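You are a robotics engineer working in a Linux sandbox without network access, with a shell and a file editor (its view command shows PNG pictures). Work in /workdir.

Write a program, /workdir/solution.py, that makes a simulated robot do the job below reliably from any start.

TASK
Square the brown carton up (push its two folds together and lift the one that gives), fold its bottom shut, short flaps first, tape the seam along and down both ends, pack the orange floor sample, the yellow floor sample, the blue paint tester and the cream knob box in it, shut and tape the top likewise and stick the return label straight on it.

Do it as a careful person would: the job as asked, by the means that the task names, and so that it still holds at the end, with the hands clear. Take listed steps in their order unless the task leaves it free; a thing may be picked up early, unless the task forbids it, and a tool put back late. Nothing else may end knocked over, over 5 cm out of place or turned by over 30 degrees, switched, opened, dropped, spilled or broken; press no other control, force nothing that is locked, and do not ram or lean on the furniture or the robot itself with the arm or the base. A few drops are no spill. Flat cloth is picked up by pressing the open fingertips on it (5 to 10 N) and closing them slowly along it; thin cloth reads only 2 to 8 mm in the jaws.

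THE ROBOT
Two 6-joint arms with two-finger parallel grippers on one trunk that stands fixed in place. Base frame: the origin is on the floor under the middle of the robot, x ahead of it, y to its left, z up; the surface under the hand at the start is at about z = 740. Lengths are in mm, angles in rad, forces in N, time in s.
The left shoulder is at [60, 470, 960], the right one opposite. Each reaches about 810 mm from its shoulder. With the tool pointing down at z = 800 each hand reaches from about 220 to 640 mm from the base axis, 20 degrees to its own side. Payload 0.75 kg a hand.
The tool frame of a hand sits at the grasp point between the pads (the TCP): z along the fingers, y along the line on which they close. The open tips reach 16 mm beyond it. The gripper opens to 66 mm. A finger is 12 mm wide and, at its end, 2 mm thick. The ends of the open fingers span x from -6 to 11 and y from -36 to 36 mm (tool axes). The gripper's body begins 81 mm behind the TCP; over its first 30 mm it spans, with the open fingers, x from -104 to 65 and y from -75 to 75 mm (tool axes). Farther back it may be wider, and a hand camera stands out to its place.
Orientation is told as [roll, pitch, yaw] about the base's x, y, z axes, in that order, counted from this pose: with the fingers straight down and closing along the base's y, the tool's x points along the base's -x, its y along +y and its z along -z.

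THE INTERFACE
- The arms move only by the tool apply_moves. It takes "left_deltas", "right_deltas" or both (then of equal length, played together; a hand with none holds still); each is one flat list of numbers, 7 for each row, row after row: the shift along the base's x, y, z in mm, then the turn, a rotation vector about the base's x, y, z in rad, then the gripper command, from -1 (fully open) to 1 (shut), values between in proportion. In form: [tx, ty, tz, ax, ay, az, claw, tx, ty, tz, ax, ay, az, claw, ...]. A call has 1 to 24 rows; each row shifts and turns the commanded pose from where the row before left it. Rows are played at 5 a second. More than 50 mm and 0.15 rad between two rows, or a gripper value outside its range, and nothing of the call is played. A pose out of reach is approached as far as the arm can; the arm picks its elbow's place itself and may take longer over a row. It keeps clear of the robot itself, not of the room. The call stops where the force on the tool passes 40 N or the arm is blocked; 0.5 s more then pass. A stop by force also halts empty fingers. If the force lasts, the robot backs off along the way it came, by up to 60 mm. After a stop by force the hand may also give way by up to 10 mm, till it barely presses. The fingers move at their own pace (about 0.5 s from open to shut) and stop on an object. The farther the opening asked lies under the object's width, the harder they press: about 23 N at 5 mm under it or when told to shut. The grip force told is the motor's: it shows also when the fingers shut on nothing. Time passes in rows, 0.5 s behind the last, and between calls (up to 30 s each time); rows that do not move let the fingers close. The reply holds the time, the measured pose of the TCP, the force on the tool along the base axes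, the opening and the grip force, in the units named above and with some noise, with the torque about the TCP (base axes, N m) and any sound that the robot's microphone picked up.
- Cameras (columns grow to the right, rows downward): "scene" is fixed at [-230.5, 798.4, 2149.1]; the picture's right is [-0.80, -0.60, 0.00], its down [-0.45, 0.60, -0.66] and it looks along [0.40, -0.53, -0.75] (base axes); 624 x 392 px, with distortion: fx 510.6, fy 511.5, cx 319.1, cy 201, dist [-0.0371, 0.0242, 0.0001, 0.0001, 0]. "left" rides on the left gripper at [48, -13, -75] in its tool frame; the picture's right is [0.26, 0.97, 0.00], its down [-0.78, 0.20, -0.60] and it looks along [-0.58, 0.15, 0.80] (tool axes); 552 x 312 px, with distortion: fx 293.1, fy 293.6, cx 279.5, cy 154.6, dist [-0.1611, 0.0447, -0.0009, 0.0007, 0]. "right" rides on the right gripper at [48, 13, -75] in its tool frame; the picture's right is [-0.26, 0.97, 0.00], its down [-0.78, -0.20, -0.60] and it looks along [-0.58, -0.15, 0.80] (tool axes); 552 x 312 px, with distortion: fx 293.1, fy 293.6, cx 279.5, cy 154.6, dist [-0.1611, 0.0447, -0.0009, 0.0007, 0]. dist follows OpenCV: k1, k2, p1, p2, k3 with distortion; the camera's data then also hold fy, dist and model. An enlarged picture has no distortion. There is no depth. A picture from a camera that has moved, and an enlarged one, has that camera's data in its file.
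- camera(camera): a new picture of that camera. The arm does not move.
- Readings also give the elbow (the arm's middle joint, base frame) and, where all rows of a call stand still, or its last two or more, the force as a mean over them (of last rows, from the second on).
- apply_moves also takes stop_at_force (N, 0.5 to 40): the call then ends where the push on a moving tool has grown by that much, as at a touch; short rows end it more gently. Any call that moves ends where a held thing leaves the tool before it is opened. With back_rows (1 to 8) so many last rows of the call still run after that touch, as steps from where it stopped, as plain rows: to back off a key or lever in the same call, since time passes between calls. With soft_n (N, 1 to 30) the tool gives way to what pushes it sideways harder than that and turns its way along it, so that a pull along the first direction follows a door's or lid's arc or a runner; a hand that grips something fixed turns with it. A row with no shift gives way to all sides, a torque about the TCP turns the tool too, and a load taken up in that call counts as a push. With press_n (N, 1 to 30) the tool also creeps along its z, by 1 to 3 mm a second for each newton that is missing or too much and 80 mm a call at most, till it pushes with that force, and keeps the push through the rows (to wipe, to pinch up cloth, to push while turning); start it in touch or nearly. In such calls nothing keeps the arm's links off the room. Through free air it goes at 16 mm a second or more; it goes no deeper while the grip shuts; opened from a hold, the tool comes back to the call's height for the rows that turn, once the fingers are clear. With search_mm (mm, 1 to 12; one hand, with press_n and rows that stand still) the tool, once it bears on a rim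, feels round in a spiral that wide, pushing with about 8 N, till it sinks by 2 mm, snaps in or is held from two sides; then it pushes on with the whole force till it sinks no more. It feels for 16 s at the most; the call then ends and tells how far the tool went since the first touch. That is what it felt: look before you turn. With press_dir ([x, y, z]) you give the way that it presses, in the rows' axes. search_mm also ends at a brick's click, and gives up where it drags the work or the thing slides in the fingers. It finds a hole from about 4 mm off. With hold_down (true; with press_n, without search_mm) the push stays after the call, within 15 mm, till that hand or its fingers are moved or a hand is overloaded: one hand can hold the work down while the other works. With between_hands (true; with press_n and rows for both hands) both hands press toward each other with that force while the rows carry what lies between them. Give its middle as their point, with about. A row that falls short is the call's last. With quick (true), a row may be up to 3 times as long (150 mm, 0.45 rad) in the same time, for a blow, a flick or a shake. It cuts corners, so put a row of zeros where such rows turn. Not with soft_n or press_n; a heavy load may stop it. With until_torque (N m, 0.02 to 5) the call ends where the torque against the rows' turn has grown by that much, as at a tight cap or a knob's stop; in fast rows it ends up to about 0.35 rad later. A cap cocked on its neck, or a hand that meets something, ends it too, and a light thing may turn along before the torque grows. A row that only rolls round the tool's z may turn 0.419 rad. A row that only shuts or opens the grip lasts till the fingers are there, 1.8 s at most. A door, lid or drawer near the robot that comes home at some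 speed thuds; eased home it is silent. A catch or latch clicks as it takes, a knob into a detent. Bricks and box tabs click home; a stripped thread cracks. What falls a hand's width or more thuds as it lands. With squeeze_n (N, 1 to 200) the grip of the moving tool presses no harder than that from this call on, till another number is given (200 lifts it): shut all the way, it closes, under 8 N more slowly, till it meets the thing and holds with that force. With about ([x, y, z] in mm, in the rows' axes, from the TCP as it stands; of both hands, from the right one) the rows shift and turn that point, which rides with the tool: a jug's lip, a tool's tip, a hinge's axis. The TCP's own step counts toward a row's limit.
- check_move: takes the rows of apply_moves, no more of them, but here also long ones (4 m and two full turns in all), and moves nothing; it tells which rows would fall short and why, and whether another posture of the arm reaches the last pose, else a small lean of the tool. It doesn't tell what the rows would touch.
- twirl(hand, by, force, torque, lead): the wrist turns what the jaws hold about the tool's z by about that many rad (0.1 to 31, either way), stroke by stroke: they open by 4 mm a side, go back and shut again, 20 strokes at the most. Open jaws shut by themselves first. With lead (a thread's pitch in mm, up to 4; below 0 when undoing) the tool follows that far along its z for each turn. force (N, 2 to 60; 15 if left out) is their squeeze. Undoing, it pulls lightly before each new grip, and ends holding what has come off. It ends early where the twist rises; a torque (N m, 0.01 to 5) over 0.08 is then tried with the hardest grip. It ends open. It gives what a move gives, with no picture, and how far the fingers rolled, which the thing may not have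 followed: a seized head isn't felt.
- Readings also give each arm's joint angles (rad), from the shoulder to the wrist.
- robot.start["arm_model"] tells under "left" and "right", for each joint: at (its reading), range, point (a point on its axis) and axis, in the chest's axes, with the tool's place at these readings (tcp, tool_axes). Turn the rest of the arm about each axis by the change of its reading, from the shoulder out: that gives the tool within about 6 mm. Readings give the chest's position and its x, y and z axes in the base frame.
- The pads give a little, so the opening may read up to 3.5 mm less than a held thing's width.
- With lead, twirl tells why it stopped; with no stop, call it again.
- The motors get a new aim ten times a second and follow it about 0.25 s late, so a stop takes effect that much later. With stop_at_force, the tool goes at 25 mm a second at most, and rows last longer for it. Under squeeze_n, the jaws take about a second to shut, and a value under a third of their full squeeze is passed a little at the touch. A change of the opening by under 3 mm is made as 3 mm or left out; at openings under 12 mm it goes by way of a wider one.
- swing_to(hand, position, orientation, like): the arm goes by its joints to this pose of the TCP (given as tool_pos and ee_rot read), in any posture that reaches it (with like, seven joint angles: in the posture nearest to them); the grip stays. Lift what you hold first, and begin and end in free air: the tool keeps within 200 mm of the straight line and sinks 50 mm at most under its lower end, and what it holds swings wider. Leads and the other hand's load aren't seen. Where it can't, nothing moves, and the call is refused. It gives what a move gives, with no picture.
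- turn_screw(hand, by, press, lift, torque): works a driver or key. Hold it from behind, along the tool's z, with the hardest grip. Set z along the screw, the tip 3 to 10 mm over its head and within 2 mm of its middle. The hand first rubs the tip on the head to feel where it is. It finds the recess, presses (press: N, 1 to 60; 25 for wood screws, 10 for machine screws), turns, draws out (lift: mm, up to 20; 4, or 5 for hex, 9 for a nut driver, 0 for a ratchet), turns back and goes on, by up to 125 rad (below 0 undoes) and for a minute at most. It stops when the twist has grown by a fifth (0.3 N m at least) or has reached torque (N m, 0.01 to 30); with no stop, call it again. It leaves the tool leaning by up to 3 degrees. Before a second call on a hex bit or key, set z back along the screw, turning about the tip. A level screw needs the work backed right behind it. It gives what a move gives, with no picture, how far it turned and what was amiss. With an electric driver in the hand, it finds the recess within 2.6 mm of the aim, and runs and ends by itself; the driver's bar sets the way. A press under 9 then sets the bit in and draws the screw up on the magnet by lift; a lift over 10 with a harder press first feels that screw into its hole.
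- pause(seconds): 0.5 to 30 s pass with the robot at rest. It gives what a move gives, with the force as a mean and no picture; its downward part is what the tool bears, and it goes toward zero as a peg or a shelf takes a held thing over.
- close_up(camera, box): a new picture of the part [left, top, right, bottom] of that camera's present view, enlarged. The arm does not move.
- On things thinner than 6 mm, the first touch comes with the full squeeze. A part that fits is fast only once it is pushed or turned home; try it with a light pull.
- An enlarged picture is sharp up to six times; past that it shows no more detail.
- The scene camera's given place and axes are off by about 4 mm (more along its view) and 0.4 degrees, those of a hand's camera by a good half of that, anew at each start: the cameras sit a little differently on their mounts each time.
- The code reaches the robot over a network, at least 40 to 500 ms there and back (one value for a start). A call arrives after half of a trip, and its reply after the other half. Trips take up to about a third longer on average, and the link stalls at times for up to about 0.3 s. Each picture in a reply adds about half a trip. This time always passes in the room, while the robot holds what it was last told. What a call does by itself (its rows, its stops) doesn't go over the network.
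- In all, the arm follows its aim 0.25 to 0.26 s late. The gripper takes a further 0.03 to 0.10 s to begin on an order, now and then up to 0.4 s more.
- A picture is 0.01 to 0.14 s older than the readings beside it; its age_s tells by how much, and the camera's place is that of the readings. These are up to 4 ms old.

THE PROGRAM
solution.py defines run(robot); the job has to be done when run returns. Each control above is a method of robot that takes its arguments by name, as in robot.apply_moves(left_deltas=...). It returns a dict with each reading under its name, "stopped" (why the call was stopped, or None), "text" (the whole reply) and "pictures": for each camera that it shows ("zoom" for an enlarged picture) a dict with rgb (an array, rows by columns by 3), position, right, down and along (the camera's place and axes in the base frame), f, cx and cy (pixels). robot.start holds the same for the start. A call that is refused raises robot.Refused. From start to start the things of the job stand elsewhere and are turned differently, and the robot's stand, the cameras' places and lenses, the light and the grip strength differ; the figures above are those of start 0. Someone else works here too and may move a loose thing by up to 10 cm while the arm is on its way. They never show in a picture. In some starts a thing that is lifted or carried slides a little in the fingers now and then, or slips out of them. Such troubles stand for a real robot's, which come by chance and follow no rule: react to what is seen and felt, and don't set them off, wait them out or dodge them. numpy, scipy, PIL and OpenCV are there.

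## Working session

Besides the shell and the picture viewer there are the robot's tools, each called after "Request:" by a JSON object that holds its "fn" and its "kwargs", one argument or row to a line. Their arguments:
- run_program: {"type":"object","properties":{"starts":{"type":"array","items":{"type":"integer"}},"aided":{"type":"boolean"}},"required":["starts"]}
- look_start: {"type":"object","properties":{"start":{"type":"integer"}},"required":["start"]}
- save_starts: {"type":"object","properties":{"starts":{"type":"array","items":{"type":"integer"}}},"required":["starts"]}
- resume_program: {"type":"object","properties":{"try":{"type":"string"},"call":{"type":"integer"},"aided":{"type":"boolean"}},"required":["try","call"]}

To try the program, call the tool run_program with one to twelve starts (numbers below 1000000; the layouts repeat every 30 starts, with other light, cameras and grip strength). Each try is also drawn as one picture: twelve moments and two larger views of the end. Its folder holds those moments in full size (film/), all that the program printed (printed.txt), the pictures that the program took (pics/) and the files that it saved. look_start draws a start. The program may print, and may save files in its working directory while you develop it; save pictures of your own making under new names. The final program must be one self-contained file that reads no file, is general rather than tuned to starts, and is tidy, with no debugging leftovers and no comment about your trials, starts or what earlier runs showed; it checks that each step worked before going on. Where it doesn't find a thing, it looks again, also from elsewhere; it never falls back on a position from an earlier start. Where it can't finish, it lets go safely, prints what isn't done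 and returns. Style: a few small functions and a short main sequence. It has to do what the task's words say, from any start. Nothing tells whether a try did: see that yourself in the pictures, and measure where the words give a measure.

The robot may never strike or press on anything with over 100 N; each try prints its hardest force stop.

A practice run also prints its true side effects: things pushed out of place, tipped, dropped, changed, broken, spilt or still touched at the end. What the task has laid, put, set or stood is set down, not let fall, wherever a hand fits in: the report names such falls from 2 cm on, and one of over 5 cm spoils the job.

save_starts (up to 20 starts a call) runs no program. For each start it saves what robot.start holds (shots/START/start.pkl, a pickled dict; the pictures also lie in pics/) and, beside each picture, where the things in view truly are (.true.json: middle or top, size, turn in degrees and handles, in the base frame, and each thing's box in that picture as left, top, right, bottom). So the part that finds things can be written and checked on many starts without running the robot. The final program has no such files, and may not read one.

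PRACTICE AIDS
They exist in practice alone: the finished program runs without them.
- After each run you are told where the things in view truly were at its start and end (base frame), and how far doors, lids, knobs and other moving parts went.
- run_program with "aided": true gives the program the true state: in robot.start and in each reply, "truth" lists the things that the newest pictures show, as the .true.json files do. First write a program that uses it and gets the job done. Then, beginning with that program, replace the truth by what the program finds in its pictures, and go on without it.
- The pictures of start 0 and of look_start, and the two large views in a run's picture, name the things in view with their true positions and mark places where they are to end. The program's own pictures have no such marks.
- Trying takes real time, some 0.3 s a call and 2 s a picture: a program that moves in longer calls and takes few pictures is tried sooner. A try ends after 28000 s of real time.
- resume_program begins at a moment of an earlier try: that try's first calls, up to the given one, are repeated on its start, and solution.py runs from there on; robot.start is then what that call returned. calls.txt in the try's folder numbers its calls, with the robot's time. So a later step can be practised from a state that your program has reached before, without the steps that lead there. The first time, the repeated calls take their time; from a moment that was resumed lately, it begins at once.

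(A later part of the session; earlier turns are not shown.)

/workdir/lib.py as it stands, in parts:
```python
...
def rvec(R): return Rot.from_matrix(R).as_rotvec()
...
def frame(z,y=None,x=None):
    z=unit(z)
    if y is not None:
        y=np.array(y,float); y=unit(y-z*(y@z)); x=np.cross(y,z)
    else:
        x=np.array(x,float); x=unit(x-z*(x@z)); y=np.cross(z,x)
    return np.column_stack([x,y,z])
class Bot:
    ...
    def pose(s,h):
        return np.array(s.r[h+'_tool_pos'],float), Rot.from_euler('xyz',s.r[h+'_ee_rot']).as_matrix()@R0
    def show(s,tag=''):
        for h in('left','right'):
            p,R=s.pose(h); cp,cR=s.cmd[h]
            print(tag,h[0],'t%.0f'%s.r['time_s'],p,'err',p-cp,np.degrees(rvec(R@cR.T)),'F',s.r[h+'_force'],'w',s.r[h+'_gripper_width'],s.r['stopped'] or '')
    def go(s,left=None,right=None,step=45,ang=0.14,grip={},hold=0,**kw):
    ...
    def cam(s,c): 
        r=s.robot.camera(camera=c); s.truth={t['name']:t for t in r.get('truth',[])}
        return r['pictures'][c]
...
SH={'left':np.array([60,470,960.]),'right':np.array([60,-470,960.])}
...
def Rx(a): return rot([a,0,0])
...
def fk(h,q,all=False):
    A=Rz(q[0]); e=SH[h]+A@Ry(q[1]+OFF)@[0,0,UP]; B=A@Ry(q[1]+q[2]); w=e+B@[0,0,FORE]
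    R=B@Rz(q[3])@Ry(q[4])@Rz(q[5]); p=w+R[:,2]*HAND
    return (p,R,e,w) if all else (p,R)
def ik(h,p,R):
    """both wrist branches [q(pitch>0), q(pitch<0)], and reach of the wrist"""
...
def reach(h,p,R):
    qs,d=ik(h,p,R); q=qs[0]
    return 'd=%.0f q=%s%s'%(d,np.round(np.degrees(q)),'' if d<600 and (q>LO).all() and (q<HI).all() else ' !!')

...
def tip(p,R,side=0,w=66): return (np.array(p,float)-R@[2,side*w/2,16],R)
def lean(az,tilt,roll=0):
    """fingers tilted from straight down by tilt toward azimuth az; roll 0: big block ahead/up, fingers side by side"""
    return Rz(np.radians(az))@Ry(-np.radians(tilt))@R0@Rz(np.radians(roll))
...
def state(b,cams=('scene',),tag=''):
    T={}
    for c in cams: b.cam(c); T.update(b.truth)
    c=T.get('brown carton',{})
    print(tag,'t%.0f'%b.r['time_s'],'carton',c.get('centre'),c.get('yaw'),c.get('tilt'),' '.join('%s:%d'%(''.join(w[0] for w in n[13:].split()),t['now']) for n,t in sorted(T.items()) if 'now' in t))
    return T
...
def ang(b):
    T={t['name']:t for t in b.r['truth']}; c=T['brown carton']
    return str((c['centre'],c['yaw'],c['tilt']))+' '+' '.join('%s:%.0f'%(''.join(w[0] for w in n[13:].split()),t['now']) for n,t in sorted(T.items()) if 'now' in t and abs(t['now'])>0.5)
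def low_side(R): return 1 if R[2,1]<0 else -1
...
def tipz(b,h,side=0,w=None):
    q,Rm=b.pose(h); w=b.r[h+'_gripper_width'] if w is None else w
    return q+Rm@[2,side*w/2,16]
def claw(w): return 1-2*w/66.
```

```bash
cd /workdir
cat > geo.py <<'EOF'
from lib import *
def box(lo,hi,p=np.zeros(3),R=np.eye(3)):
    lo,hi=np.minimum(lo,hi).astype(float),np.maximum(lo,hi).astype(float); return (np.array(p)+R@(lo+hi)/2,R,(hi-lo)/2)
def hand_boxes(h,p,R,w=66):
    B={}; s=-13 if h=='left' else 13
    for k in(1,-1):
        for i,(z0,z1) in enumerate(((16,8),(8,-4),(-4,-20),(-20,-38),(-38,-55),(-55,-81))):
            a=min((16-(z0+z1)/2)/71,1)
            B['f%+d_%d'%(k,i)]=box([-4-18*a,k*w/2,z0],[8+19*a,k*(w/2+2+26*a),z1],p,R)
    B['rail']=box([-35,-75,-105],[25,75,-81],p,R); B['body']=box([-35,-35,-215],[35,35,-105],p,R)
    B['d405']=box([-108,-22,-140],[-62,22,-83],p,R); B['brk']=box([-70,-22,-140],[-30,22,-115],p,R); B['cam']=box([35,s-14,-92],[65,s+14,-62],p,R)
    return B
def link(a,b,r):
    d=b-a; return ((a+b)/2,frame(d,y=np.cross(d,[0.01,0.02,1])),np.array([r,r,np.linalg.norm(d)/2]))
def arm_boxes(h,p,R,w=66):
    B=hand_boxes(h,p,R,w); q=ik(h,p,R)[0][0]; _,_,e,wr=fk(h,q,True)
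    B['fore']=link(e,wr,28); B['upper']=link(SH[h],e,35); return B
def carton_boxes(p,R,th=90,bot=(0,0,0,0),top=(0,0,0,0)):
    """frame: origin middle of front wall's inner face, x=u, y=v (toward top), z into the carton; flaps: front,right,back,left"""
    t=np.radians(th); e=np.array([np.cos(t),0,np.sin(t)]); A=np.array([-110.,0,0]); C=-A; B={}
    for n,a,b,k in zip(('front','right','back','left'),(A,C,C+160*e,A+160*e),(C,C+160*e,A+160*e,A),range(4)):
        L=np.linalg.norm(b-a); x=(b-a)/L; W=R@np.column_stack([x,[0,1,0],np.cross(x,[0,1,0])]); o=p+R@(a+b)/2; hv=50.5 if k%2==0 else 47
        B[n]=box([-L/2,-hv,-3],[L/2,hv,0],o,W)
        for s,nm,an in((-1,'b',bot),(1,'t',top)):
            B[n+'_'+nm]=box([-L/2+3,0,-3],[L/2-3,80*s,0],o+W@[0,s*hv,0],W@Rx(s*np.radians(an[k])))
    return B
def gap(a,b):
    """separating-axis lower bound of the distance of two boxes"""
    ax=np.vstack([a[1].T,b[1].T,np.cross(a[1].T[:,None],b[1].T[None]).reshape(-1,3),(b[0]-a[0])[None]]); n=np.linalg.norm(ax,axis=1); ax=ax[n>1e-6]/n[n>1e-6,None]
    return (np.abs(ax@(b[0]-a[0]))-np.abs(ax@a[1])@a[2]-np.abs(ax@b[1])@b[2]).max()
def near(A,B,lim=15,skip=()):
    out=[(round(gap(a,b)),i,j) for i,a in A.items() for j,b in B.items() if np.linalg.norm(a[0]-b[0])<np.linalg.norm(a[2])+np.linalg.norm(b[2])+lim and not any(s in i+':'+j for s in skip)]
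    return sorted(o for o in out if o[0]<lim)[:3]
ROOM={'table':box([250,-700,700],[900,700,740]),'platform':box([-200,-700,500],[160,700,833])}
def check(L=None,R=None,things={},tag='',lim=15,skip=('_0:','_1:')):
    S={}; txt=tag
    for h,t in(('left',L),('right',R)):
        if t is None: continue
        S[h]=arm_boxes(h,*t); txt+=' %s %s %s'%(h[0],reach(h,*t[:2]),near(S[h],{**ROOM,**things},lim,skip))
    if len(S)==2: txt+=' LR %s'%near(S['left'],S['right'],30)
    print(txt)
EOF
python3 -c "
from geo import *
CR=np.column_stack([[0,-1,0],[1,0,0],[0,0,1]]); cp=np.array([428,70,743.])
for az in(-30,-15):
 for roll in(90,-90):
  RL=lean(az,45,roll); check(L=tip([300,-10,745],RL,low_side(RL),30)+(30,),R=tip([443,-10,752],lean(60,45)),things=carton_boxes(cp,CR,2),tag='hook %d %d'%(az,roll))
RL=lean(-25,45,-90)
for az in(0,20):
 for roll in(90,-90):
  RR=lean(az,45,roll)
  for th in(2,60,90,115):
    t=np.radians(th); P=cp+CR@[70+160*np.cos(t),-50.5-35,160*np.sin(t)+38]
    check(L=tip([330,0,743],RL,0,0)+(0,),R=tip(P,RR,0,3)+(3,),things=carton_boxes(cp,CR,th,(0,0,-45,0)),tag='lift %d %d %d'%(az,roll,th),skip=('_0:','_1:','_2:back_b','_3:back_b','_4:back_b'))
"
```

```text
hook -30 90 l d=430 q=[-74.  41. 101.  86.  30. -30.] [(0, 'd405', 'platform'), (7, 'f-1_2', 'back_b'), (10, 'f-1_2', 'table')] r d=454 q=[  47.   45.   94.  109.   10. -118.] [(5, 'f+1_2', 'back'), (5, 'f-1_2', 'back'), (10, 'f-1_2', 'back_t')] LR []
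hook -30 -90 l d=427 q=[-74.  41. 102.  87.  29. 149.] [(7, 'f+1_2', 'back_b'), (10, 'f+1_2', 'table'), (13, 'f+1_2', 'front_b')] r d=454 q=[  47.   45.   94.  109.   10. -118.] [(5, 'f+1_2', 'back'), (5, 'f-1_2', 'back'), (10, 'f-1_2', 'back_t')] LR []
hook -15 90 l d=460 q=[-77.  45.  93.  70.  42. -27.] [(7, 'rail', 'platform'), (10, 'f-1_2', 'table'), (11, 'f-1_2', 'back_b')] r d=454 q=[  47.   45.   94.  109.   10. -118.] [(5, 'f+1_2', 'back'), (5, 'f-1_2', 'back'), (10, 'f-1_2', 'back_t')] LR []
hook -15 -90 l d=456 q=[-77.  45.  94.  70.  41. 153.] [(10, 'f+1_2', 'table'), (10, 'rail', 'platform'), (11, 'f+1_2', 'back_b')] r d=454 q=[  47.   45.   94.  109.   10. -118.] [(5, 'f+1_2', 'back'), (5, 'f-1_2', 'back'), (10, 'f-1_2', 'back_t')] LR []
lift 0 90 2 l d=430 q=[-72.  43. 101.  87.  31. 146.] [(0, 'f+1_2', 'left_b'), (4, 'f+1_3', 'left_b'), (5, 'f+1_2', 'front_b')] r d=335 q=[  67.   27.  124.  -81.   41. -133.] [] LR []
lift 0 90 60 l d=430 q=[-72.  43. 101.  87.  31. 146.] [(-13, 'd405', 'left_b'), (5, 'f+1_2', 'front_b'), (8, 'f+1_2', 'table')] r d=424 q=[  71.   18.  102.  -54.   56. -168.] [] LR []
lift 0 90 90 l d=430 q=[-72.  43. 101.  87.  31. 146.] [(5, 'f+1_2', 'front_b'), (8, 'f+1_2', 'table'), (12, 'f+1_3', 'front_b')] r d=504 q=[  74.   30.   79.  -48.   66. -177.] !! [] LR []
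lift 0 90 115 l d=430 q=[-72.  43. 101.  87.  31. 146.] [(-17, 'rail', 'right_b'), (2, 'f-1_4', 'right_b'), (5, 'f+1_2', 'front_b')] r d=564 q=[ 76.  45.  54. -46.  74. 177.] !! [] LR [(-9, 'fore', 'rail'), (10, 'body', 'rail'), (16, 'fore', 'body')]
lift 0 -90 2 l d=430 q=[-72.  43. 101.  87.  31. 146.] [(0, 'f+1_2', 'left_b'), (4, 'f+1_3', 'left_b'), (5, 'f+1_2', 'front_b')] r d=339 q=[ 67.  27. 123. -80.  41.  46.] [] LR [(16, 'cam', 'd405')]
lift 0 -90 60 l d=430 q=[-72.  43. 101.  87.  31. 146.] [(-13, 'd405', 'left_b'), (5, 'f+1_2', 'front_b'), (8, 'f+1_2', 'table')] r d=428 q=[ 72.  19. 101. -53.  57.  11.] [] LR []
lift 0 -90 90 l d=430 q=[-72.  43. 101.  87.  31. 146.] [(5, 'f+1_2', 'front_b'), (8, 'f+1_2', 'table'), (12, 'f+1_3', 'front_b')] r d=507 q=[ 75.  31.  77. -48.  66.   3.] [] LR [(29, 'fore', 'd405')]
lift 0 -90 115 l d=430 q=[-72.  43. 101.  87.  31. 146.] [(-17, 'rail', 'right_b'), (2, 'f-1_4', 'right_b'), (5, 'f+1_2', 'front_b')] r d=568 q=[ 76.  46.  52. -46.  74.  -3.] [] LR [(-12, 'fore', 'rail'), (10, 'body', 'rail'), (14, 'fore', 'body')]
lift 20 90 2 l d=430 q=[-72.  43. 101.  87.  31. 146.] [(0, 'f+1_2', 'left_b'), (4, 'f+1_3', 'left_b'), (5, 'f+1_2', 'front_b')] r d=292 q=[  61.   23.  134. -113.   31. -122.] [] LR []
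lift 20 90 60 l d=430 q=[-72.  43. 101.  87.  31. 146.] [(-13, 'd405', 'left_b'), (5, 'f+1_2', 'front_b'), (8, 'f+1_2', 'table')] r d=381 q=[  67.   11.  113.  -59.   37. -179.] !! [] LR []
lift 20 90 90 l d=430 q=[-72.  43. 101.  87.  31. 146.] [(5, 'f+1_2', 'front_b'), (8, 'f+1_2', 'table'), (12, 'f+1_3', 'front_b')] r d=459 q=[ 71.  22.  93. -50.  46. 171.] !! [] LR []
lift 20 90 115 l d=430 q=[-72.  43. 101.  87.  31. 146.] [(-17, 'rail', 'right_b'), (2, 'f-1_4', 'right_b'), (5, 'f+1_2', 'front_b')] r d=517 q=[ 74.  34.  74. -47.  52. 167.] [] LR [(21, 'body', 'rail'), (21, 'fore', 'rail')]
lift 20 -90 2 l d=430 q=[-72.  43. 101.  87.  31. 146.] [(0, 'f+1_2', 'left_b'), (4, 'f+1_3', 'left_b'), (5, 'f+1_2', 'front_b')] r d=295 q=[  62.   23.  133. -112.   31.   58.] [] LR []
lift 20 -90 60 l d=430 q=[-72.  43. 101.  87.  31. 146.] [(-13, 'd405', 'left_b'), (5, 'f+1_2', 'front_b'), (8, 'f+1_2', 'table')] r d=384 q=[ 68.  12. 113. -59.  38.   1.] [] LR []
lift 20 -90 90 l d=430 q=[-72.  43. 101.  87.  31. 146.] [(5, 'f+1_2', 'front_b'), (8, 'f+1_2', 'table'), (12, 'f+1_3', 'front_b')] r d=462 q=[ 72.  22.  92. -50.  47.  -9.] [] LR []
lift 20 -90 115 l d=430 q=[-72.  43. 101.  87.  31. 146.] [(-17, 'rail', 'right_b'), (2, 'f-1_4', 'right_b'), (5, 'f+1_2', 'front_b')] r d=520 q=[ 74.  35.  73. -46.  52. -13.] [] LR [(-10, 'fore', 'd405'), (10, 'fore', 'rail'), (14, 'body', 'rail')]
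```

```bash
cd /workdir; cat > solution.py <<'EOF'
import sys,os,pickle
sys.path.insert(0,'/workdir')
from lib import *
def run(robot):
    b=Bot(robot)
    RL=lean(0,38,-90); sd=low_side(RL); RR=lean(65,45); y=-10; W=36
    b.transit(left=tip([280,y+60,900],RL,sd,W),right=tip([443,y-40,830],RR),grip={'left':claw(W)})
    b.go(right=tip([443,y,790],RR)); b.go(right=tip([443,y,734],RR),step=8,hold=2); b.show('pin',['right']); print(tipz(b,'right'))
    b.go(left=tip([283,y,770],RL,sd,W))
    b.go(left=tip([285,y,736],RL,sd,W),step=6,hold=1); b.show('low',['left']); print(tipz(b,'left',sd))
    b.go(left=tip([312,y,741],RL,sd,W),step=6,hold=1); b.show('in',['left']); print(tipz(b,'left',sd)); b.cam('scene')
    for z in(748,752,756,760,765):
        b.go(left=tip([312,y,z],RL,sd,W),step=2); print(z,tipz(b,'left',sd),b.r['left_force'],ang(b))
    def E(ph,r=62): ph=np.radians(ph); return [377.5-r*np.cos(ph),y,757+r*np.sin(ph)]
    for lo,top in ((10,25),(25,55)):
        b.play({'left':[tip(E(t),RL,sd,W) for t in range(lo,top+1,5)]},step=8,hold=1); b.show(str(top)); print(tipz(b,'left',sd),ang(b))
    b.cam('left')
    b.play({'left':[tip(E(t),RL,sd,W) for t in range(55,19,-5)]+[tip([325,y,760],RL,sd,W),tip([325,y,728],RL,sd,W)]},step=8,hold=2); b.show('pin2'); print(tipz(b,'left',sd),ang(b))
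    b.go(right=tip([443,y-60,850],RR),step=15); print(ang(b)); b.cam('left'); state(b)
EOF
```

```text
(no output)
```

Request:
{"fn": "run_program", "kwargs": {
  "starts": [20],
  "aided": true
}}

```text
start 20: the program ran to its end; ended at 36 s after 21 calls; force stops 0; side effects: sample carton back bottom is still touched; picture: runs/024_start20/film.png
truly, at the start (base frame, mm): brown carton middle [428.0, 70.0, 742.0], turned -90.0 degrees; orange floor sample middle [304.0, 298.0, 750.0], turned 29.0 degrees; brown carton inside top [383.0, 70.0, 823.0], turned -90.0 degrees; yellow floor sample middle [416.0, 275.0, 750.0], turned -92.0 degrees; blue paint tester middle [637.0, 248.0, 760.0], turned 18.0 degrees; cream knob box middle [484.0, 366.0, 759.0], turned -83.0 degrees; return label middle [648.0, -200.0, 815.0], turned -90.0 degrees; brown carton back bottom flap middle [337.0, -90.0, 751.0], turned to 0.0 degrees (shut 90.0, open 0.0); brown carton front bottom flap middle [337.0, 70.0, 742.0], turned to 0.0 degrees (shut 90.0, open 0.0); brown carton back wall middle [428.0, -90.0, 751.0], turned to 178.0 degrees (shut 90.0, open 0.0); brown carton left bottom flap middle [341.0, 100.0, 748.0], turned to 0.0 degrees (shut 90.0, open 0.0); brown carton left wall middle [428.0, 100.0, 748.0], turned to 2.0 degrees (shut 90.0, open 0.0); brown carton left top flap middle [515.0, 100.0, 748.0], turned to 0.0 degrees (shut 90.0, open 0.0); brown carton back top flap middle [519.0, -90.0, 751.0], turned to 0.0 degrees (shut 90.0, open 0.0); brown carton front top flap middle [519.0, 70.0, 742.0], turned to 0.0 degrees (shut 90.0, open 0.0); red tape gun middle [452.0, -318.0, 769.0], turned 5.0 degrees
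truly, at the end (base frame, mm): brown carton middle [434.0, 67.0, 742.0], turned -89.0 degrees; orange floor sample middle [304.0, 298.0, 750.0], turned 29.0 degrees; brown carton inside top [389.0, 67.0, 823.0], turned -89.0 degrees; yellow floor sample middle [416.0, 275.0, 750.0], turned -92.0 degrees; blue paint tester middle [637.0, 248.0, 760.0], turned 18.0 degrees; cream knob box middle [484.0, 366.0, 759.0], turned -83.0 degrees; return label middle [648.0, -200.0, 815.0], turned -90.0 degrees; brown carton front bottom flap middle [343.0, 66.0, 742.0], turned to 0.1 degrees (shut 90.0, open 0.0); brown carton back bottom flap middle [344.0, -94.0, 751.0], turned to 0.6 degrees (shut 90.0, open 0.0); brown carton back wall middle [436.0, -93.0, 751.0], turned to 178.0 degrees (shut 90.0, open 0.0); brown carton left bottom flap middle [346.0, 97.0, 748.0], turned to 0.0 degrees (shut 90.0, open 0.0); brown carton back top flap middle [527.0, -92.0, 751.0], turned to 0.0 degrees (shut 90.0, open 0.0); brown carton left wall middle [434.0, 97.0, 748.0], turned to 2.0 degrees (shut 90.0, open 0.0); brown carton front top flap middle [525.0, 68.0, 742.0], turned to 0.1 degrees (shut 90.0, open 0.0); brown carton left top flap middle [521.0, 98.0, 748.0], turned to 0.0 degrees (shut 90.0, open 0.0); red tape gun middle [452.0, -318.0, 769.0], turned 5.0 degrees
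truly, parts that move: brown carton back bottom flap turns from 90 (shut) to 0 (open) degrees: 0 at the start, 0 to 0.7 on the way, 0.6 at the end; brown carton front bottom flap turns from 90 (shut) to 0 (open) degrees: 0 at the start, 0 to 0.1 on the way, 0.1 at the end; brown carton back wall turns from 90 (shut) to 0 (open) degrees: 178 at the start, 178 to 178 on the way, 178 at the end; brown carton left bottom flap turns from 90 (shut) to 0 (open) degrees: 0 at the start, 0 to 0 on the way, 0 at the end; brown carton left wall turns from 90 (shut) to 0 (open) degrees: 2 at the start, 2 to 2 on the way, 2 at the end; brown carton left top flap turns from 90 (shut) to 0 (open) degrees: 0 at the start, 0 to 0 on the way, 0 at the end; brown carton back top flap turns from 90 (shut) to 0 (open) degrees: 0 at the start, 0 to 0 on the way, 0 at the end; brown carton front top flap turns from 90 (shut) to 0 (open) degrees: 0 at the start, 0 to 0.1 on the way, 0.1 at the end
pin r [442.9 -15.8 768.9] err [ 4.1  3.2 22.2] [ 2.1 -0.4  0.4] F [-2.1, -2.7, 15.5] w 66.0 
[447.1  -6.3 756.5]
SHORT ["left hand out of reach, approached as far as the arm can: row 4 (row 4: the arm would meet the robot's body; short by 22.0 mm and 0.0 rad)"]
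STOP None
SHORT ["left hand out of reach, approached as far as the arm can: row 1 (row 1: the arm would meet the robot's body; short by 5.0 mm and 0.0 rad)"]
STOP None
low l [288.    7.6 808.4] err [0. 0. 0.] [0. 0. 0.] F [-1.2, 5.2, 2.5] w 36.0 
[283.6   6.3 784.7]
SHORT ["left hand out of reach, approached as far as the arm can: row 1 (row 1: the arm would meet the robot's body; short by 4.0 mm and 0.0 rad)"]
STOP None
in l [288.    6.9 807.8] err [0. 0. 0.] [0. 0. 0.] F [-2.4, 6.0, 1.9] w 36.0 
[283.6   5.5 784.1]
748 [306.1 -11.5 754.3] [-3.8, 8.5, 7.9] ([431.0, 73.0, 742.0], -90.0, 0) bw:178 lw:2
752 [306.5 -12.2 754.3] [-2.3, 6.1, 3.4] ([431.0, 73.0, 742.0], -90.0, 0) bw:178 lw:2
756 [306.6 -12.1 754.5] [-0.8, 2.5, 0.9] ([431.0, 73.0, 742.0], -90.0, 0) bw:178 lw:2
760 [306.8 -10.7 754.7] [-1.4, 2.2, -0.8] ([431.0, 73.0, 742.0], -90.0, 0) bw:178 lw:2
765 [306.9  -9.3 755. ] [-0.2, -0.8, -2.8] ([431.0, 73.0, 742.0], -90.0, 0) bw:178 lw:2
25 l [320.3  -5.  793.7] err [ -5.3   3.  -13.2] [ 1.5  0.3 -0.4] F [-1.3, 0.9, -4.3] w 36.0 
25 r [443.6 -14.7 769.1] err [ 4.8  4.3 22.4] [ 2.4 -0.4  0.6] F [-1.6, -1.1, 14.1] w 66.0 
[315.8  -6.4 770. ] ([431.0, 73.0, 742.0], -90.0, 0) bw:178 lw:2
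55 l [340.5  -6.  817.8] err [ -5.8   2.  -13.7] [ 1.6  0.4 -0.5] F [-0.3, 0.3, -4.1] w 36.0 
55 r [443.6 -14.6 769.1] err [ 4.8  4.4 22.4] [ 2.4 -0.4  0.5] F [-0.6, -0.1, 14.2] w 66.0 
[336.   -7.3 794.1] ([431.0, 73.0, 742.0], -90.0, 0) bw:178 lw:2
pin2 l [327.1 -15.2 777.2] err [-2.2 -7.2 25.5] [-0.2 -1.5 -1.2] F [-10.5, 18.0, 27.1] w 34.6 
pin2 r [443.6 -14.6 768.8] err [ 4.8  4.4 22.1] [ 2.4 -0.4  0.5] F [0.0, -0.3, 13.4] w 66.0 
[323.9 -17.2 753.9] ([432.0, 71.0, 742.0], -89.0, 0) bbf:1 bw:178 lw:2
([434.0, 67.0, 742.0], -89.0, 0) bbf:1 bw:178 lw:2
 t36 carton [434.0, 67.0, 742.0] -89.0 0 bbf:0 btf:0 bw:178 fbf:0 ftf:0 lbf:0 ltf:0 lw:2
```

```bash
cd /workdir; cat > solution.py <<'EOF'
import sys,os,pickle,re
sys.path.insert(0,'/workdir')
from lib import *
def run(robot):
    b=Bot(robot); out=[]
    for h,s in(('left',1),('right',-1)):
      p0,Rc=b.cmd[h]
      for (az,t,r) in ((0,0,0),(0,30,0),(0,45,0),(0,38,-90),(0,38,90),(0,55,90),(0,55,-90),(-30*s,45,90),(-30*s,45,-90),(0,70,0),(0,90,0),(0,90,90*s)):
        for y in(0,120*s,250*s):
          for z in(742,830,900):
            if z>742 and t<50: continue
            R=lean(az,t,r); p,_=tip([470,y,z],R)
            txt=robot.check_move(**{h+'_deltas':[float(x) for x in list(p-p0)+list(rvec(R@Rc.T))+[-1]+[-300,0,0,0,0,0,-1]]})['text']
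            out.append((h,az,t,r,y,z,txt))
    pickle.dump(out,open('probe.pkl','wb')); print(out[0],out[10],out[30])
EOF
```

```text
(no output)
```

Request:
{"fn": "run_program", "kwargs": {
  "starts": [20]
}}

```text
start 20: the program ran to its end; ended at 7 s after 132 calls; force stops 0; side effects: none; picture: runs/025_start20/film.png
truly, at the start (base frame, mm): brown carton middle [428.0, 70.0, 742.0], turned -90.0 degrees; orange floor sample middle [304.0, 298.0, 750.0], turned 29.0 degrees; brown carton inside top [383.0, 70.0, 823.0], turned -90.0 degrees; yellow floor sample middle [416.0, 275.0, 750.0], turned -92.0 degrees; blue paint tester middle [637.0, 248.0, 760.0], turned 18.0 degrees; cream knob box middle [484.0, 366.0, 759.0], turned -83.0 degrees; return label middle [648.0, -200.0, 815.0], turned -90.0 degrees; brown carton back bottom flap middle [337.0, -90.0, 751.0], turned to 0.0 degrees (shut 90.0, open 0.0); brown carton front bottom flap middle [337.0, 70.0, 742.0], turned to 0.0 degrees (shut 90.0, open 0.0); brown carton back wall middle [428.0, -90.0, 751.0], turned to 178.0 degrees (shut 90.0, open 0.0); brown carton left bottom flap middle [341.0, 100.0, 748.0], turned to 0.0 degrees (shut 90.0, open 0.0); brown carton left wall middle [428.0, 100.0, 748.0], turned to 2.0 degrees (shut 90.0, open 0.0); brown carton left top flap middle [515.0, 100.0, 748.0], turned to 0.0 degrees (shut 90.0, open 0.0); brown carton back top flap middle [519.0, -90.0, 751.0], turned to 0.0 degrees (shut 90.0, open 0.0); brown carton front top flap middle [519.0, 70.0, 742.0], turned to 0.0 degrees (shut 90.0, open 0.0); red tape gun middle [452.0, -318.0, 769.0], turned 5.0 degrees
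truly, at the end (base frame, mm): brown carton middle [428.0, 70.0, 742.0], turned -90.0 degrees; orange floor sample middle [304.0, 298.0, 750.0], turned 29.0 degrees; brown carton inside top [383.0, 70.0, 823.0], turned -90.0 degrees; yellow floor sample middle [416.0, 275.0, 750.0], turned -92.0 degrees; blue paint tester middle [637.0, 248.0, 760.0], turned 18.0 degrees; cream knob box middle [484.0, 366.0, 759.0], turned -83.0 degrees; return label middle [648.0, -200.0, 815.0], turned -90.0 degrees; brown carton back bottom flap middle [337.0, -90.0, 751.0], turned to 0.0 degrees (shut 90.0, open 0.0); brown carton front bottom flap middle [337.0, 70.0, 742.0], turned to 0.0 degrees (shut 90.0, open 0.0); brown carton back wall middle [428.0, -90.0, 751.0], turned to 178.0 degrees (shut 90.0, open 0.0); brown carton left bottom flap middle [341.0, 100.0, 748.0], turned to 0.0 degrees (shut 90.0, open 0.0); brown carton left wall middle [428.0, 100.0, 748.0], turned to 2.0 degrees (shut 90.0, open 0.0); brown carton left top flap middle [515.0, 100.0, 748.0], turned to 0.0 degrees (shut 90.0, open 0.0); brown carton back top flap middle [519.0, -90.0, 751.0], turned to 0.0 degrees (shut 90.0, open 0.0); brown carton front top flap middle [519.0, 70.0, 742.0], turned to 0.0 degrees (shut 90.0, open 0.0); red tape gun middle [452.0, -318.0, 769.0], turned 5.0 degrees
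truly, parts that move: brown carton back bottom flap turns from 90 (shut) to 0 (open) degrees: 0 at the start, 0 to 0 on the way, 0 at the end; brown carton front bottom flap turns from 90 (shut) to 0 (open) degrees: 0 at the start, 0 to 0 on the way, 0 at the end; brown carton back wall turns from 90 (shut) to 0 (open) degrees: 178 at the start, 178 to 178 on the way, 178 at the end; brown carton left bottom flap turns from 90 (shut) to 0 (open) degrees: 0 at the start, 0 to 0 on the way, 0 at the end; brown carton left wall turns from 90 (shut) to 0 (open) degrees: 2 at the start, 2 to 2 on the way, 2 at the end; brown carton left top flap turns from 90 (shut) to 0 (open) degrees: 0 at the start, 0 to 0 on the way, 0 at the end; brown carton back top flap turns from 90 (shut) to 0 (open) degrees: 0 at the start, 0 to 0 on the way, 0 at the end; brown carton front top flap turns from 90 (shut) to 0 (open) degrees: 0 at the start, 0 to 0 on the way, 0 at the end
('left', 0, 0, 0, 0, 742, 'left hand would fall short: row 1, 2 (row 1: joint 2 at its end (1 is at the shoulder); short by 31.0 mm and 0.0 rad; no clear posture reaches the last pose from here)') ('left', 0, 38, -90, 120, 742, 'left hand would fall short: row 1, 2 (row 1: joint 6 at its end (1 is at the shoulder); short by 38.0 mm and 0.192 rad; no clear posture reaches the last pose from here)') ('left', 0, 55, -90, 250, 742, 'left hand would fall short: row 1, 2 (row 1: joint 6 at its end (1 is at the shoulder); short by 100.0 mm and 0.611 rad; no clear posture reaches the last pose from here)')
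```

```bash
cd /workdir; python3 -c "
import pickle,re
for o in pickle.load(open('runs/025_start20/probe.pkl','rb')):
    t=o[-1]; m=re.search(r'short: (row[^(]*)\((.*?); short by ([\d.]+)',t)
    if m and m.group(1).strip()=='row 2': print(o[:-1],m.group(2)[7:40],'xmin',170+float(m.group(3)))
"
```

```text
('left', 0, 0, 0, 120, 742) the arm would meet the robot's bo xmin 234.0
('left', 0, 0, 0, 250, 742) the arm would meet the robot's bo xmin 234.0
('left', 0, 30, 0, 0, 742) the arm would meet the robot's bo xmin 283.0
('left', 0, 30, 0, 120, 742) the arm would meet the robot's bo xmin 283.0
('left', 0, 30, 0, 250, 742) the arm would meet the robot's bo xmin 283.0
('left', 0, 45, 0, 0, 742) the arm would meet the robot's bo xmin 320.0
('left', 0, 45, 0, 120, 742) the arm would meet the robot's bo xmin 325.0
('left', 0, 45, 0, 250, 742) the arm would meet the robot's bo xmin 318.0
('left', 0, 38, 90, 0, 742) the arm would meet the robot's bo xmin 305.0
('left', 0, 38, 90, 120, 742) the arm would meet the robot's bo xmin 305.0
('left', 0, 38, 90, 250, 742) the arm would meet the robot's bo xmin 305.0
('left', 0, 55, 90, 0, 742) the arm would meet the robot's bo xmin 358.0
('left', 0, 55, 90, 0, 830) the arm would meet the robot's bo xmin 303.0
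('left', 0, 55, 90, 120, 742) the arm would meet the robot's bo xmin 355.0
('left', 0, 55, 90, 120, 830) the arm would meet the robot's bo xmin 303.0
('left', 0, 55, 90, 250, 742) the arm would meet the robot's bo xmin 346.0
('left', 0, 55, 90, 250, 830) the arm would meet the robot's bo xmin 303.0
('left', -30, 45, 90, 0, 742) the arm would meet the robot's bo xmin 328.0
('left', -30, 45, 90, 120, 742) the arm would meet the robot's bo xmin 328.0
('left', -30, 45, -90, 250, 742) joint 4 at its end (1 is at the s xmin 471.0
('left', 0, 70, 0, 0, 742) the arm would meet the robot's bo xmin 421.0
('left', 0, 70, 0, 0, 830) the arm would meet the robot's bo xmin 296.0
('left', 0, 70, 0, 120, 742) the arm would meet the robot's bo xmin 405.0
('left', 0, 70, 0, 120, 830) the arm would meet the robot's bo xmin 296.0
('left', 0, 70, 0, 250, 742) joint 6 at its end (1 is at the s xmin 441.0
('left', 0, 70, 0, 250, 830) the arm would meet the robot's bo xmin 296.0
('left', 0, 90, 0, 0, 830) the arm would meet the robot's bo xmin 415.0
('left', 0, 90, 0, 120, 742) the arm would meet the robot's bo xmin 426.0
('left', 0, 90, 0, 120, 830) the arm would meet the robot's bo xmin 414.0
('left', 0, 90, 0, 250, 830) joint 6 at its end (1 is at the s xmin 448.0
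('left', 0, 90, 90, 0, 830) the arm would meet the robot's bo xmin 413.0
('left', 0, 90, 90, 0, 900) the arm would meet the robot's bo xmin 290.0
('left', 0, 90, 90, 120, 742) the arm would meet the robot's bo xmin 426.0
('left', 0, 90, 90, 120, 830) the arm would meet the robot's bo xmin 411.0
('left', 0, 90, 90, 120, 900) the arm would meet the robot's bo xmin 290.0
('left', 0, 90, 90, 250, 742) the arm would meet the robot's bo xmin 410.0
('left', 0, 90, 90, 250, 830) the arm would meet the robot's bo xmin 410.0
('left', 0, 90, 90, 250, 900) the arm would meet the robot's bo xmin 290.0
('right', 0, 0, 0, -120, 742) the arm would meet the robot's bo xmin 207.0
('right', 0, 0, 0, -250, 742) the arm would meet the robot's bo xmin 205.0
('right', 0, 30, 0, 0, 742) the arm would meet the robot's bo xmin 284.0
('right', 0, 30, 0, -120, 742) the arm would meet the robot's bo xmin 284.0
('right', 0, 30, 0, -250, 742) the arm would meet the robot's bo xmin 284.0
('right', 0, 45, 0, 0, 742) the arm would meet the robot's bo xmin 318.0
('right', 0, 45, 0, -120, 742) the arm would meet the robot's bo xmin 320.0
('right', 0, 45, 0, -250, 742) the arm would meet the robot's bo xmin 313.0
('right', 0, 38, -90, 0, 742) the arm would meet the robot's bo xmin 306.0
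('right', 0, 38, -90, -120, 742) the arm would meet the robot's bo xmin 306.0
('right', 0, 38, -90, -250, 742) the arm would meet the robot's bo xmin 306.0
('right', 0, 55, -90, 0, 742) the arm would meet the robot's bo xmin 354.0
('right', 0, 55, -90, 0, 830) the arm would meet the robot's bo xmin 297.0
('right', 0, 55, -90, -120, 742) the arm would meet the robot's bo xmin 351.0
('right', 0, 55, -90, -120, 830) the arm would meet the robot's bo xmin 297.0
('right', 0, 55, -90, -250, 742) the arm would meet the robot's bo xmin 348.0
('right', 0, 55, -90, -250, 830) the arm would meet the robot's bo xmin 297.0
('right', 30, 45, -90, 0, 742) the arm would meet the robot's bo xmin 326.0
('right', 30, 45, -90, -120, 742) the arm would meet the robot's bo xmin 326.0
('right', 0, 70, 0, 0, 742) the arm would meet the robot's bo xmin 418.0
('right', 0, 70, 0, 0, 830) the arm would meet the robot's bo xmin 298.0
('right', 0, 70, 0, -120, 742) the arm would meet the robot's bo xmin 405.0
('right', 0, 70, 0, -120, 830) the arm would meet the robot's bo xmin 298.0
('right', 0, 70, 0, -250, 742) joint 6 at its end (1 is at the s xmin 451.0
('right', 0, 70, 0, -250, 830) the arm would meet the robot's bo xmin 298.0
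('right', 0, 90, 0, 0, 830) the arm would meet the robot's bo xmin 415.0
('right', 0, 90, 0, -120, 742) the arm would meet the robot's bo xmin 426.0
('right', 0, 90, 0, -120, 830) the arm would meet the robot's bo xmin 414.0
('right', 0, 90, 0, -250, 830) joint 6 at its end (1 is at the s xmin 448.0
('right', 0, 90, -90, 0, 830) the arm would meet the robot's bo xmin 413.0
('right', 0, 90, -90, 0, 900) the arm would meet the robot's bo xmin 187.0
('right', 0, 90, -90, -120, 742) the arm would meet the robot's bo xmin 426.0
('right', 0, 90, -90, -120, 830) the arm would meet the robot's bo xmin 411.0
('right', 0, 90, -90, -120, 900) the arm would meet the robot's bo xmin 187.0
('right', 0, 90, -90, -250, 742) the arm would meet the robot's bo xmin 413.0
('right', 0, 90, -90, -250, 830) the arm would meet the robot's bo xmin 410.0
('right', 0, 90, -90, -250, 900) the arm would meet the robot's bo xmin 187.0
```

```bash
cd /workdir; cat > tmp/fitplat.py <<'EOF'
import sys; sys.path.insert(0,'/workdir')
from geo import *
import re
D=[]
for o in pickle.load(open('runs/025_start20/probe.pkl','rb')):
    t=o[-1]; m=re.search(r'short: (row[^(]*)\((.*?); short by ([\d.]+)',t)
    if m and m.group(1).strip()=='row 2' and 'body' in m.group(2) and o[4]==(120 if o[0]=='left' else -120):
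        R=lean(*o[1:4]); D.append((o[:-1],arm_boxes(o[0],*tip([170+float(m.group(3)),o[4],o[5]],R))))
best=[]
for X in range(150,200,5):
  for Z in range(815,865,5):
    P=box([-200,-700,500],[X,700,Z]); g=np.array([min(gap(a,P) for a in B.values()) for o,B in D]); best.append((np.median(np.abs(g-np.median(g))),X,Z,np.median(g)))
best.sort(); print(best[:4]); X,Z=best[0][1:3]; P=box([-200,-700,500],[X,700,Z])
for o,B in D: print(o,min((round(gap(a,P)),n) for n,a in B.items()))
EOF
python3 tmp/fitplat.py
```

```text
[(np.float64(2.491050860177822), 180, 825, np.float64(-5.017036037197613)), (np.float64(2.492550974048754), 175, 825, np.float64(-2.3654815404477176)), (np.float64(2.5169650156723264), 185, 830, np.float64(-10.264795431637623)), (np.float64(2.5309302811174206), 180, 830, np.float64(-8.210474998138707))]
('left', 0, 0, 0, 120, 742) (-5, 'cam')
('left', 0, 30, 0, 120, 742) (-6, 'cam')
('left', 0, 45, 0, 120, 742) (11, 'body')
('left', 0, 38, 90, 120, 742) (-9, 'rail')
('left', 0, 55, 90, 120, 742) (-3, 'body')
('left', 0, 55, 90, 120, 830) (0, 'rail')
('left', -30, 45, 90, 120, 742) (-4, 'd405')
('left', 0, 70, 0, 120, 742) (-16, 'fore')
('left', 0, 70, 0, 120, 830) (-7, 'cam')
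('left', 0, 90, 0, 120, 742) (-17, 'fore')
('left', 0, 90, 0, 120, 830) (-3, 'fore')
('left', 0, 90, 90, 120, 742) (-17, 'fore')
('left', 0, 90, 90, 120, 830) (-5, 'fore')
('left', 0, 90, 90, 120, 900) (0, 'rail')
('right', 0, 0, 0, -120, 742) (-5, 'cam')
('right', 0, 30, 0, -120, 742) (-5, 'cam')
('right', 0, 45, 0, -120, 742) (7, 'body')
('right', 0, 38, -90, -120, 742) (-8, 'rail')
('right', 0, 55, -90, -120, 742) (-5, 'body')
('right', 0, 55, -90, -120, 830) (-1, 'rail')
('right', 30, 45, -90, -120, 742) (-6, 'd405')
('right', 0, 70, 0, -120, 742) (-15, 'fore')
('right', 0, 70, 0, -120, 830) (-5, 'cam')
('right', 0, 90, 0, -120, 742) (-16, 'fore')
('right', 0, 90, 0, -120, 830) (-3, 'fore')
('right', 0, 90, -90, -120, 742) (-17, 'fore')
('right', 0, 90, -90, -120, 830) (-5, 'fore')
('right', 0, 90, -90, -120, 900) (0, 'rail')
```

```bash
cd /workdir; sed -i "s/'platform':box(\[-200,-700,500\],\[160,700,833\])/'platform':box([-200,-700,500],[175,700,822])/" geo.py
cat > tmp/lay.py <<'EOF'
import sys; sys.path.insert(0,'/workdir')
from geo import *
import json,glob
def layout(k):
    T={}
    for f in glob.glob('/workdir/shots/%d/pics/*.true.json'%k):
        t=json.load(open(f))
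        for x in (t if isinstance(t,list) else t['things']): T[x['name']]=x
    return T
def tb(t):
    s=np.array(t['size'])/2; return (np.array(t['centre']),Rz(np.radians(t['yaw'])),s)
def things(T):
    O={n.split()[0]:tb(t) for n,t in T.items() if n.split()[0] in('orange','yellow','blue','cream')}
    if 'return label' in T:
        l=T['return label']; R=Rz(np.radians(l['yaw'])); O['feeder']=(np.array(l['centre'])+R@[0,26,-37.5],R,np.array([60,59,37.5]))
    if 'red tape gun' in T:
        g=T['red tape gun']; R=Rz(np.radians(g['yaw'])); c=np.array(g['centre'])
        O['handle']=box([-153,-28,-20],[-35,-6,29],c,R); O['roll']=box([-30,-45,-29],[70,59,29],c,R); O['nose']=box([70,-62,-29],[153,-20,29],c,R)
    return O
if __name__=='__main__':
  im=np.full((5*330,6*400,3),255,np.uint8)
  for k in range(30):
    T=layout(k); O=things(T); c=T.get('brown carton')
    if c is None: print(k,'no carton',[n for n in T][:3]); continue
    R=Rz(np.radians(c['yaw'])); p=np.array(c['centre']); hook=p+R@[80,-130.5,0]
    F=box([-110,-130.5,-2],[270,130.5,10],p,R); first={}
    for s in range(0,200,5):
        for n,o in O.items():
            if n not in first and gap((F[0]+[s,0,0],F[1],F[2]),o)<0: first[n]=s
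    print(k,'mid',(p+R@[80,0,0])[:2].round(),c['yaw'],'hook x %.0f'%hook[0],first,'missing',{'orange','yellow','blue','cream','feeder','roll'}-set(O) or '')
EOF
python3 tmp/lay.py
```

```text
0 mid [ 389. -187.] -79.0 hook x 261 {'blue': 85, 'feeder': 95} missing 
1 mid [ 428. -110.] -90.0 hook x 298 {'blue': 25, 'feeder': 60} missing 
2 mid [433. -65.] -82.0 hook x 304 {'feeder': 40, 'yellow': 80} missing 
3 mid [ 500. -161.] -67.0 hook x 380 {'blue': 0, 'feeder': 10, 'roll': 40} missing 
4 mid [445.  13.] -79.0 hook x 317 {'blue': 65, 'cream': 80} missing 
5 mid [403. -51.] -103.0 hook x 276 {'cream': 40, 'feeder': 80} missing {'roll'}
6 mid [ 441. -202.] -93.0 hook x 310 {'cream': 20, 'feeder': 100} missing 
7 mid [404. -37.] -103.0 hook x 277 {'yellow': 45, 'cream': 70} missing {'blue'}
8 mid [ 388. -176.] -91.0 hook x 257 {'cream': 55, 'blue': 70, 'feeder': 120} missing 
9 mid [401. -53.] -94.0 hook x 271 {'feeder': 75} missing 
10 mid [418. -87.] -89.0 hook x 288 {'blue': 100, 'feeder': 125} missing 
11 mid [ 411. -127.] -94.0 hook x 281 {'blue': 15, 'cream': 25, 'feeder': 110} missing 
12 mid [402. -20.] -67.0 hook x 282 {'feeder': 15, 'cream': 35} missing 
13 mid [428. -60.] -90.0 hook x 298 {'orange': 35, 'feeder': 60} missing 
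14 mid [478. -10.] -90.0 hook x 348 {'feeder': 60} missing {'roll'}
15 mid [428. -60.] -90.0 hook x 298 {'cream': 35, 'feeder': 60} missing 
16 mid [450. -57.] -82.0 hook x 321 {'feeder': 60, 'cream': 75, 'roll': 125} missing 
17 mid [384. -25.] -77.0 hook x 257 {'roll': 0, 'blue': 80, 'feeder': 85} missing 
18 mid [ 431. -174.] -88.0 hook x 300 {'cream': 40, 'feeder': 55} missing {'roll'}
19 mid [353. -58.] -85.0 hook x 223 {'feeder': 150} missing 
20 mid [428. -10.] -90.0 hook x 298 {'feeder': 60} missing 
21 mid [392. -31.] -96.0 hook x 262 {'cream': 35, 'feeder': 145} missing 
22 mid [ 465. -108.] -81.0 hook x 336 {'roll': 70, 'feeder': 80} missing 
23 mid [432.  -7.] -92.0 hook x 302 {'yellow': 55, 'feeder': 65} missing 
24 mid [478. -10.] -90.0 hook x 348 {'feeder': 60, 'cream': 95} missing 
25 mid [428. -10.] -90.0 hook x 298 {'feeder': 60} missing {'roll'}
26 mid [417. -74.] -76.0 hook x 291 {'roll': 15, 'feeder': 50} missing 
27 mid [471.   1.] -1.0 hook x 469 {} missing {'roll'}
28 mid [428. -60.] -90.0 hook x 298 {'blue': 40, 'feeder': 60} missing 
29 mid [415. -65.] -88.0 hook x 284 {'feeder': 145} missing {'roll'}
```

```bash
cd /workdir; cat > solution.py <<'EOF'
import sys,os,pickle
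sys.path.insert(0,'/workdir')
from lib import *
def run(robot):
    b=Bot(robot)
    RL=lean(0,36,-90); sd=low_side(RL); RR=lean(80,35); y=-10; W=66
    b.transit(left=tip([310,y+160,900],RL,sd,W),right=tip([443,y-40,830],RR),grip={'left':claw(W)})
    b.go(right=tip([438,y,790],RR)); b.go(right=tip([438,y,742],RR),step=8,hold=2); b.show('pin',['right']); print(tipz(b,'right')); b.cam('scene'); print(ang(b))
    b.go(right=tip([466,y,742],RR),step=6,hold=2); b.show('slid',['right']); print(ang(b))
    b.go(right=tip([464,y,734],RR),step=6,hold=2); b.show('pin',['right']); print(ang(b))
    c=[t for t in b.r['truth'] if t['name']=='brown carton'][0]; e=c['centre'][0]-130.5+80*np.cos(np.radians(c['yaw'])); y=c['centre'][1]-80; print(e,y)
    b.go(left=tip([e-18,y,800],RL,sd,W)); b.go(left=tip([e-18,y,765],RL,sd,W))
    b.go(left=tip([e-15,y,736],RL,sd,W),step=6,hold=1); b.show('low',['left']); print(tipz(b,'left',sd))
    b.go(left=tip([e+14,y,741],RL,sd,W),step=6,hold=1); b.show('in',['left']); print(tipz(b,'left',sd)); b.cam('scene')
    for z in(748,752,756,760,765):
        b.go(left=tip([e+14,y,z],RL,sd,W),step=2); print(z,tipz(b,'left',sd),b.r['left_force'],ang(b))
    def E(ph,r=62): ph=np.radians(ph); return [e+80-r*np.cos(ph),y,757+r*np.sin(ph)]
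    for lo,top in ((10,25),(25,55)):
        b.play({'left':[tip(E(t),RL,sd,W) for t in range(lo,top+1,5)]},step=8,hold=1); b.show(str(top)); print(tipz(b,'left',sd),ang(b))
    b.cam('left')
    b.play({'left':[tip(E(t),RL,sd,W) for t in range(55,19,-5)]+[tip([e+25,y,760],RL,sd,W),tip([e+25,y,728],RL,sd,W)]},step=8,hold=2); b.show('pin2'); print(tipz(b,'left',sd),ang(b))
    b.go(right=tip([443,y-60,850],RR),step=15); print(ang(b)); b.cam('left'); state(b)
EOF
```

```text
(no output)
```

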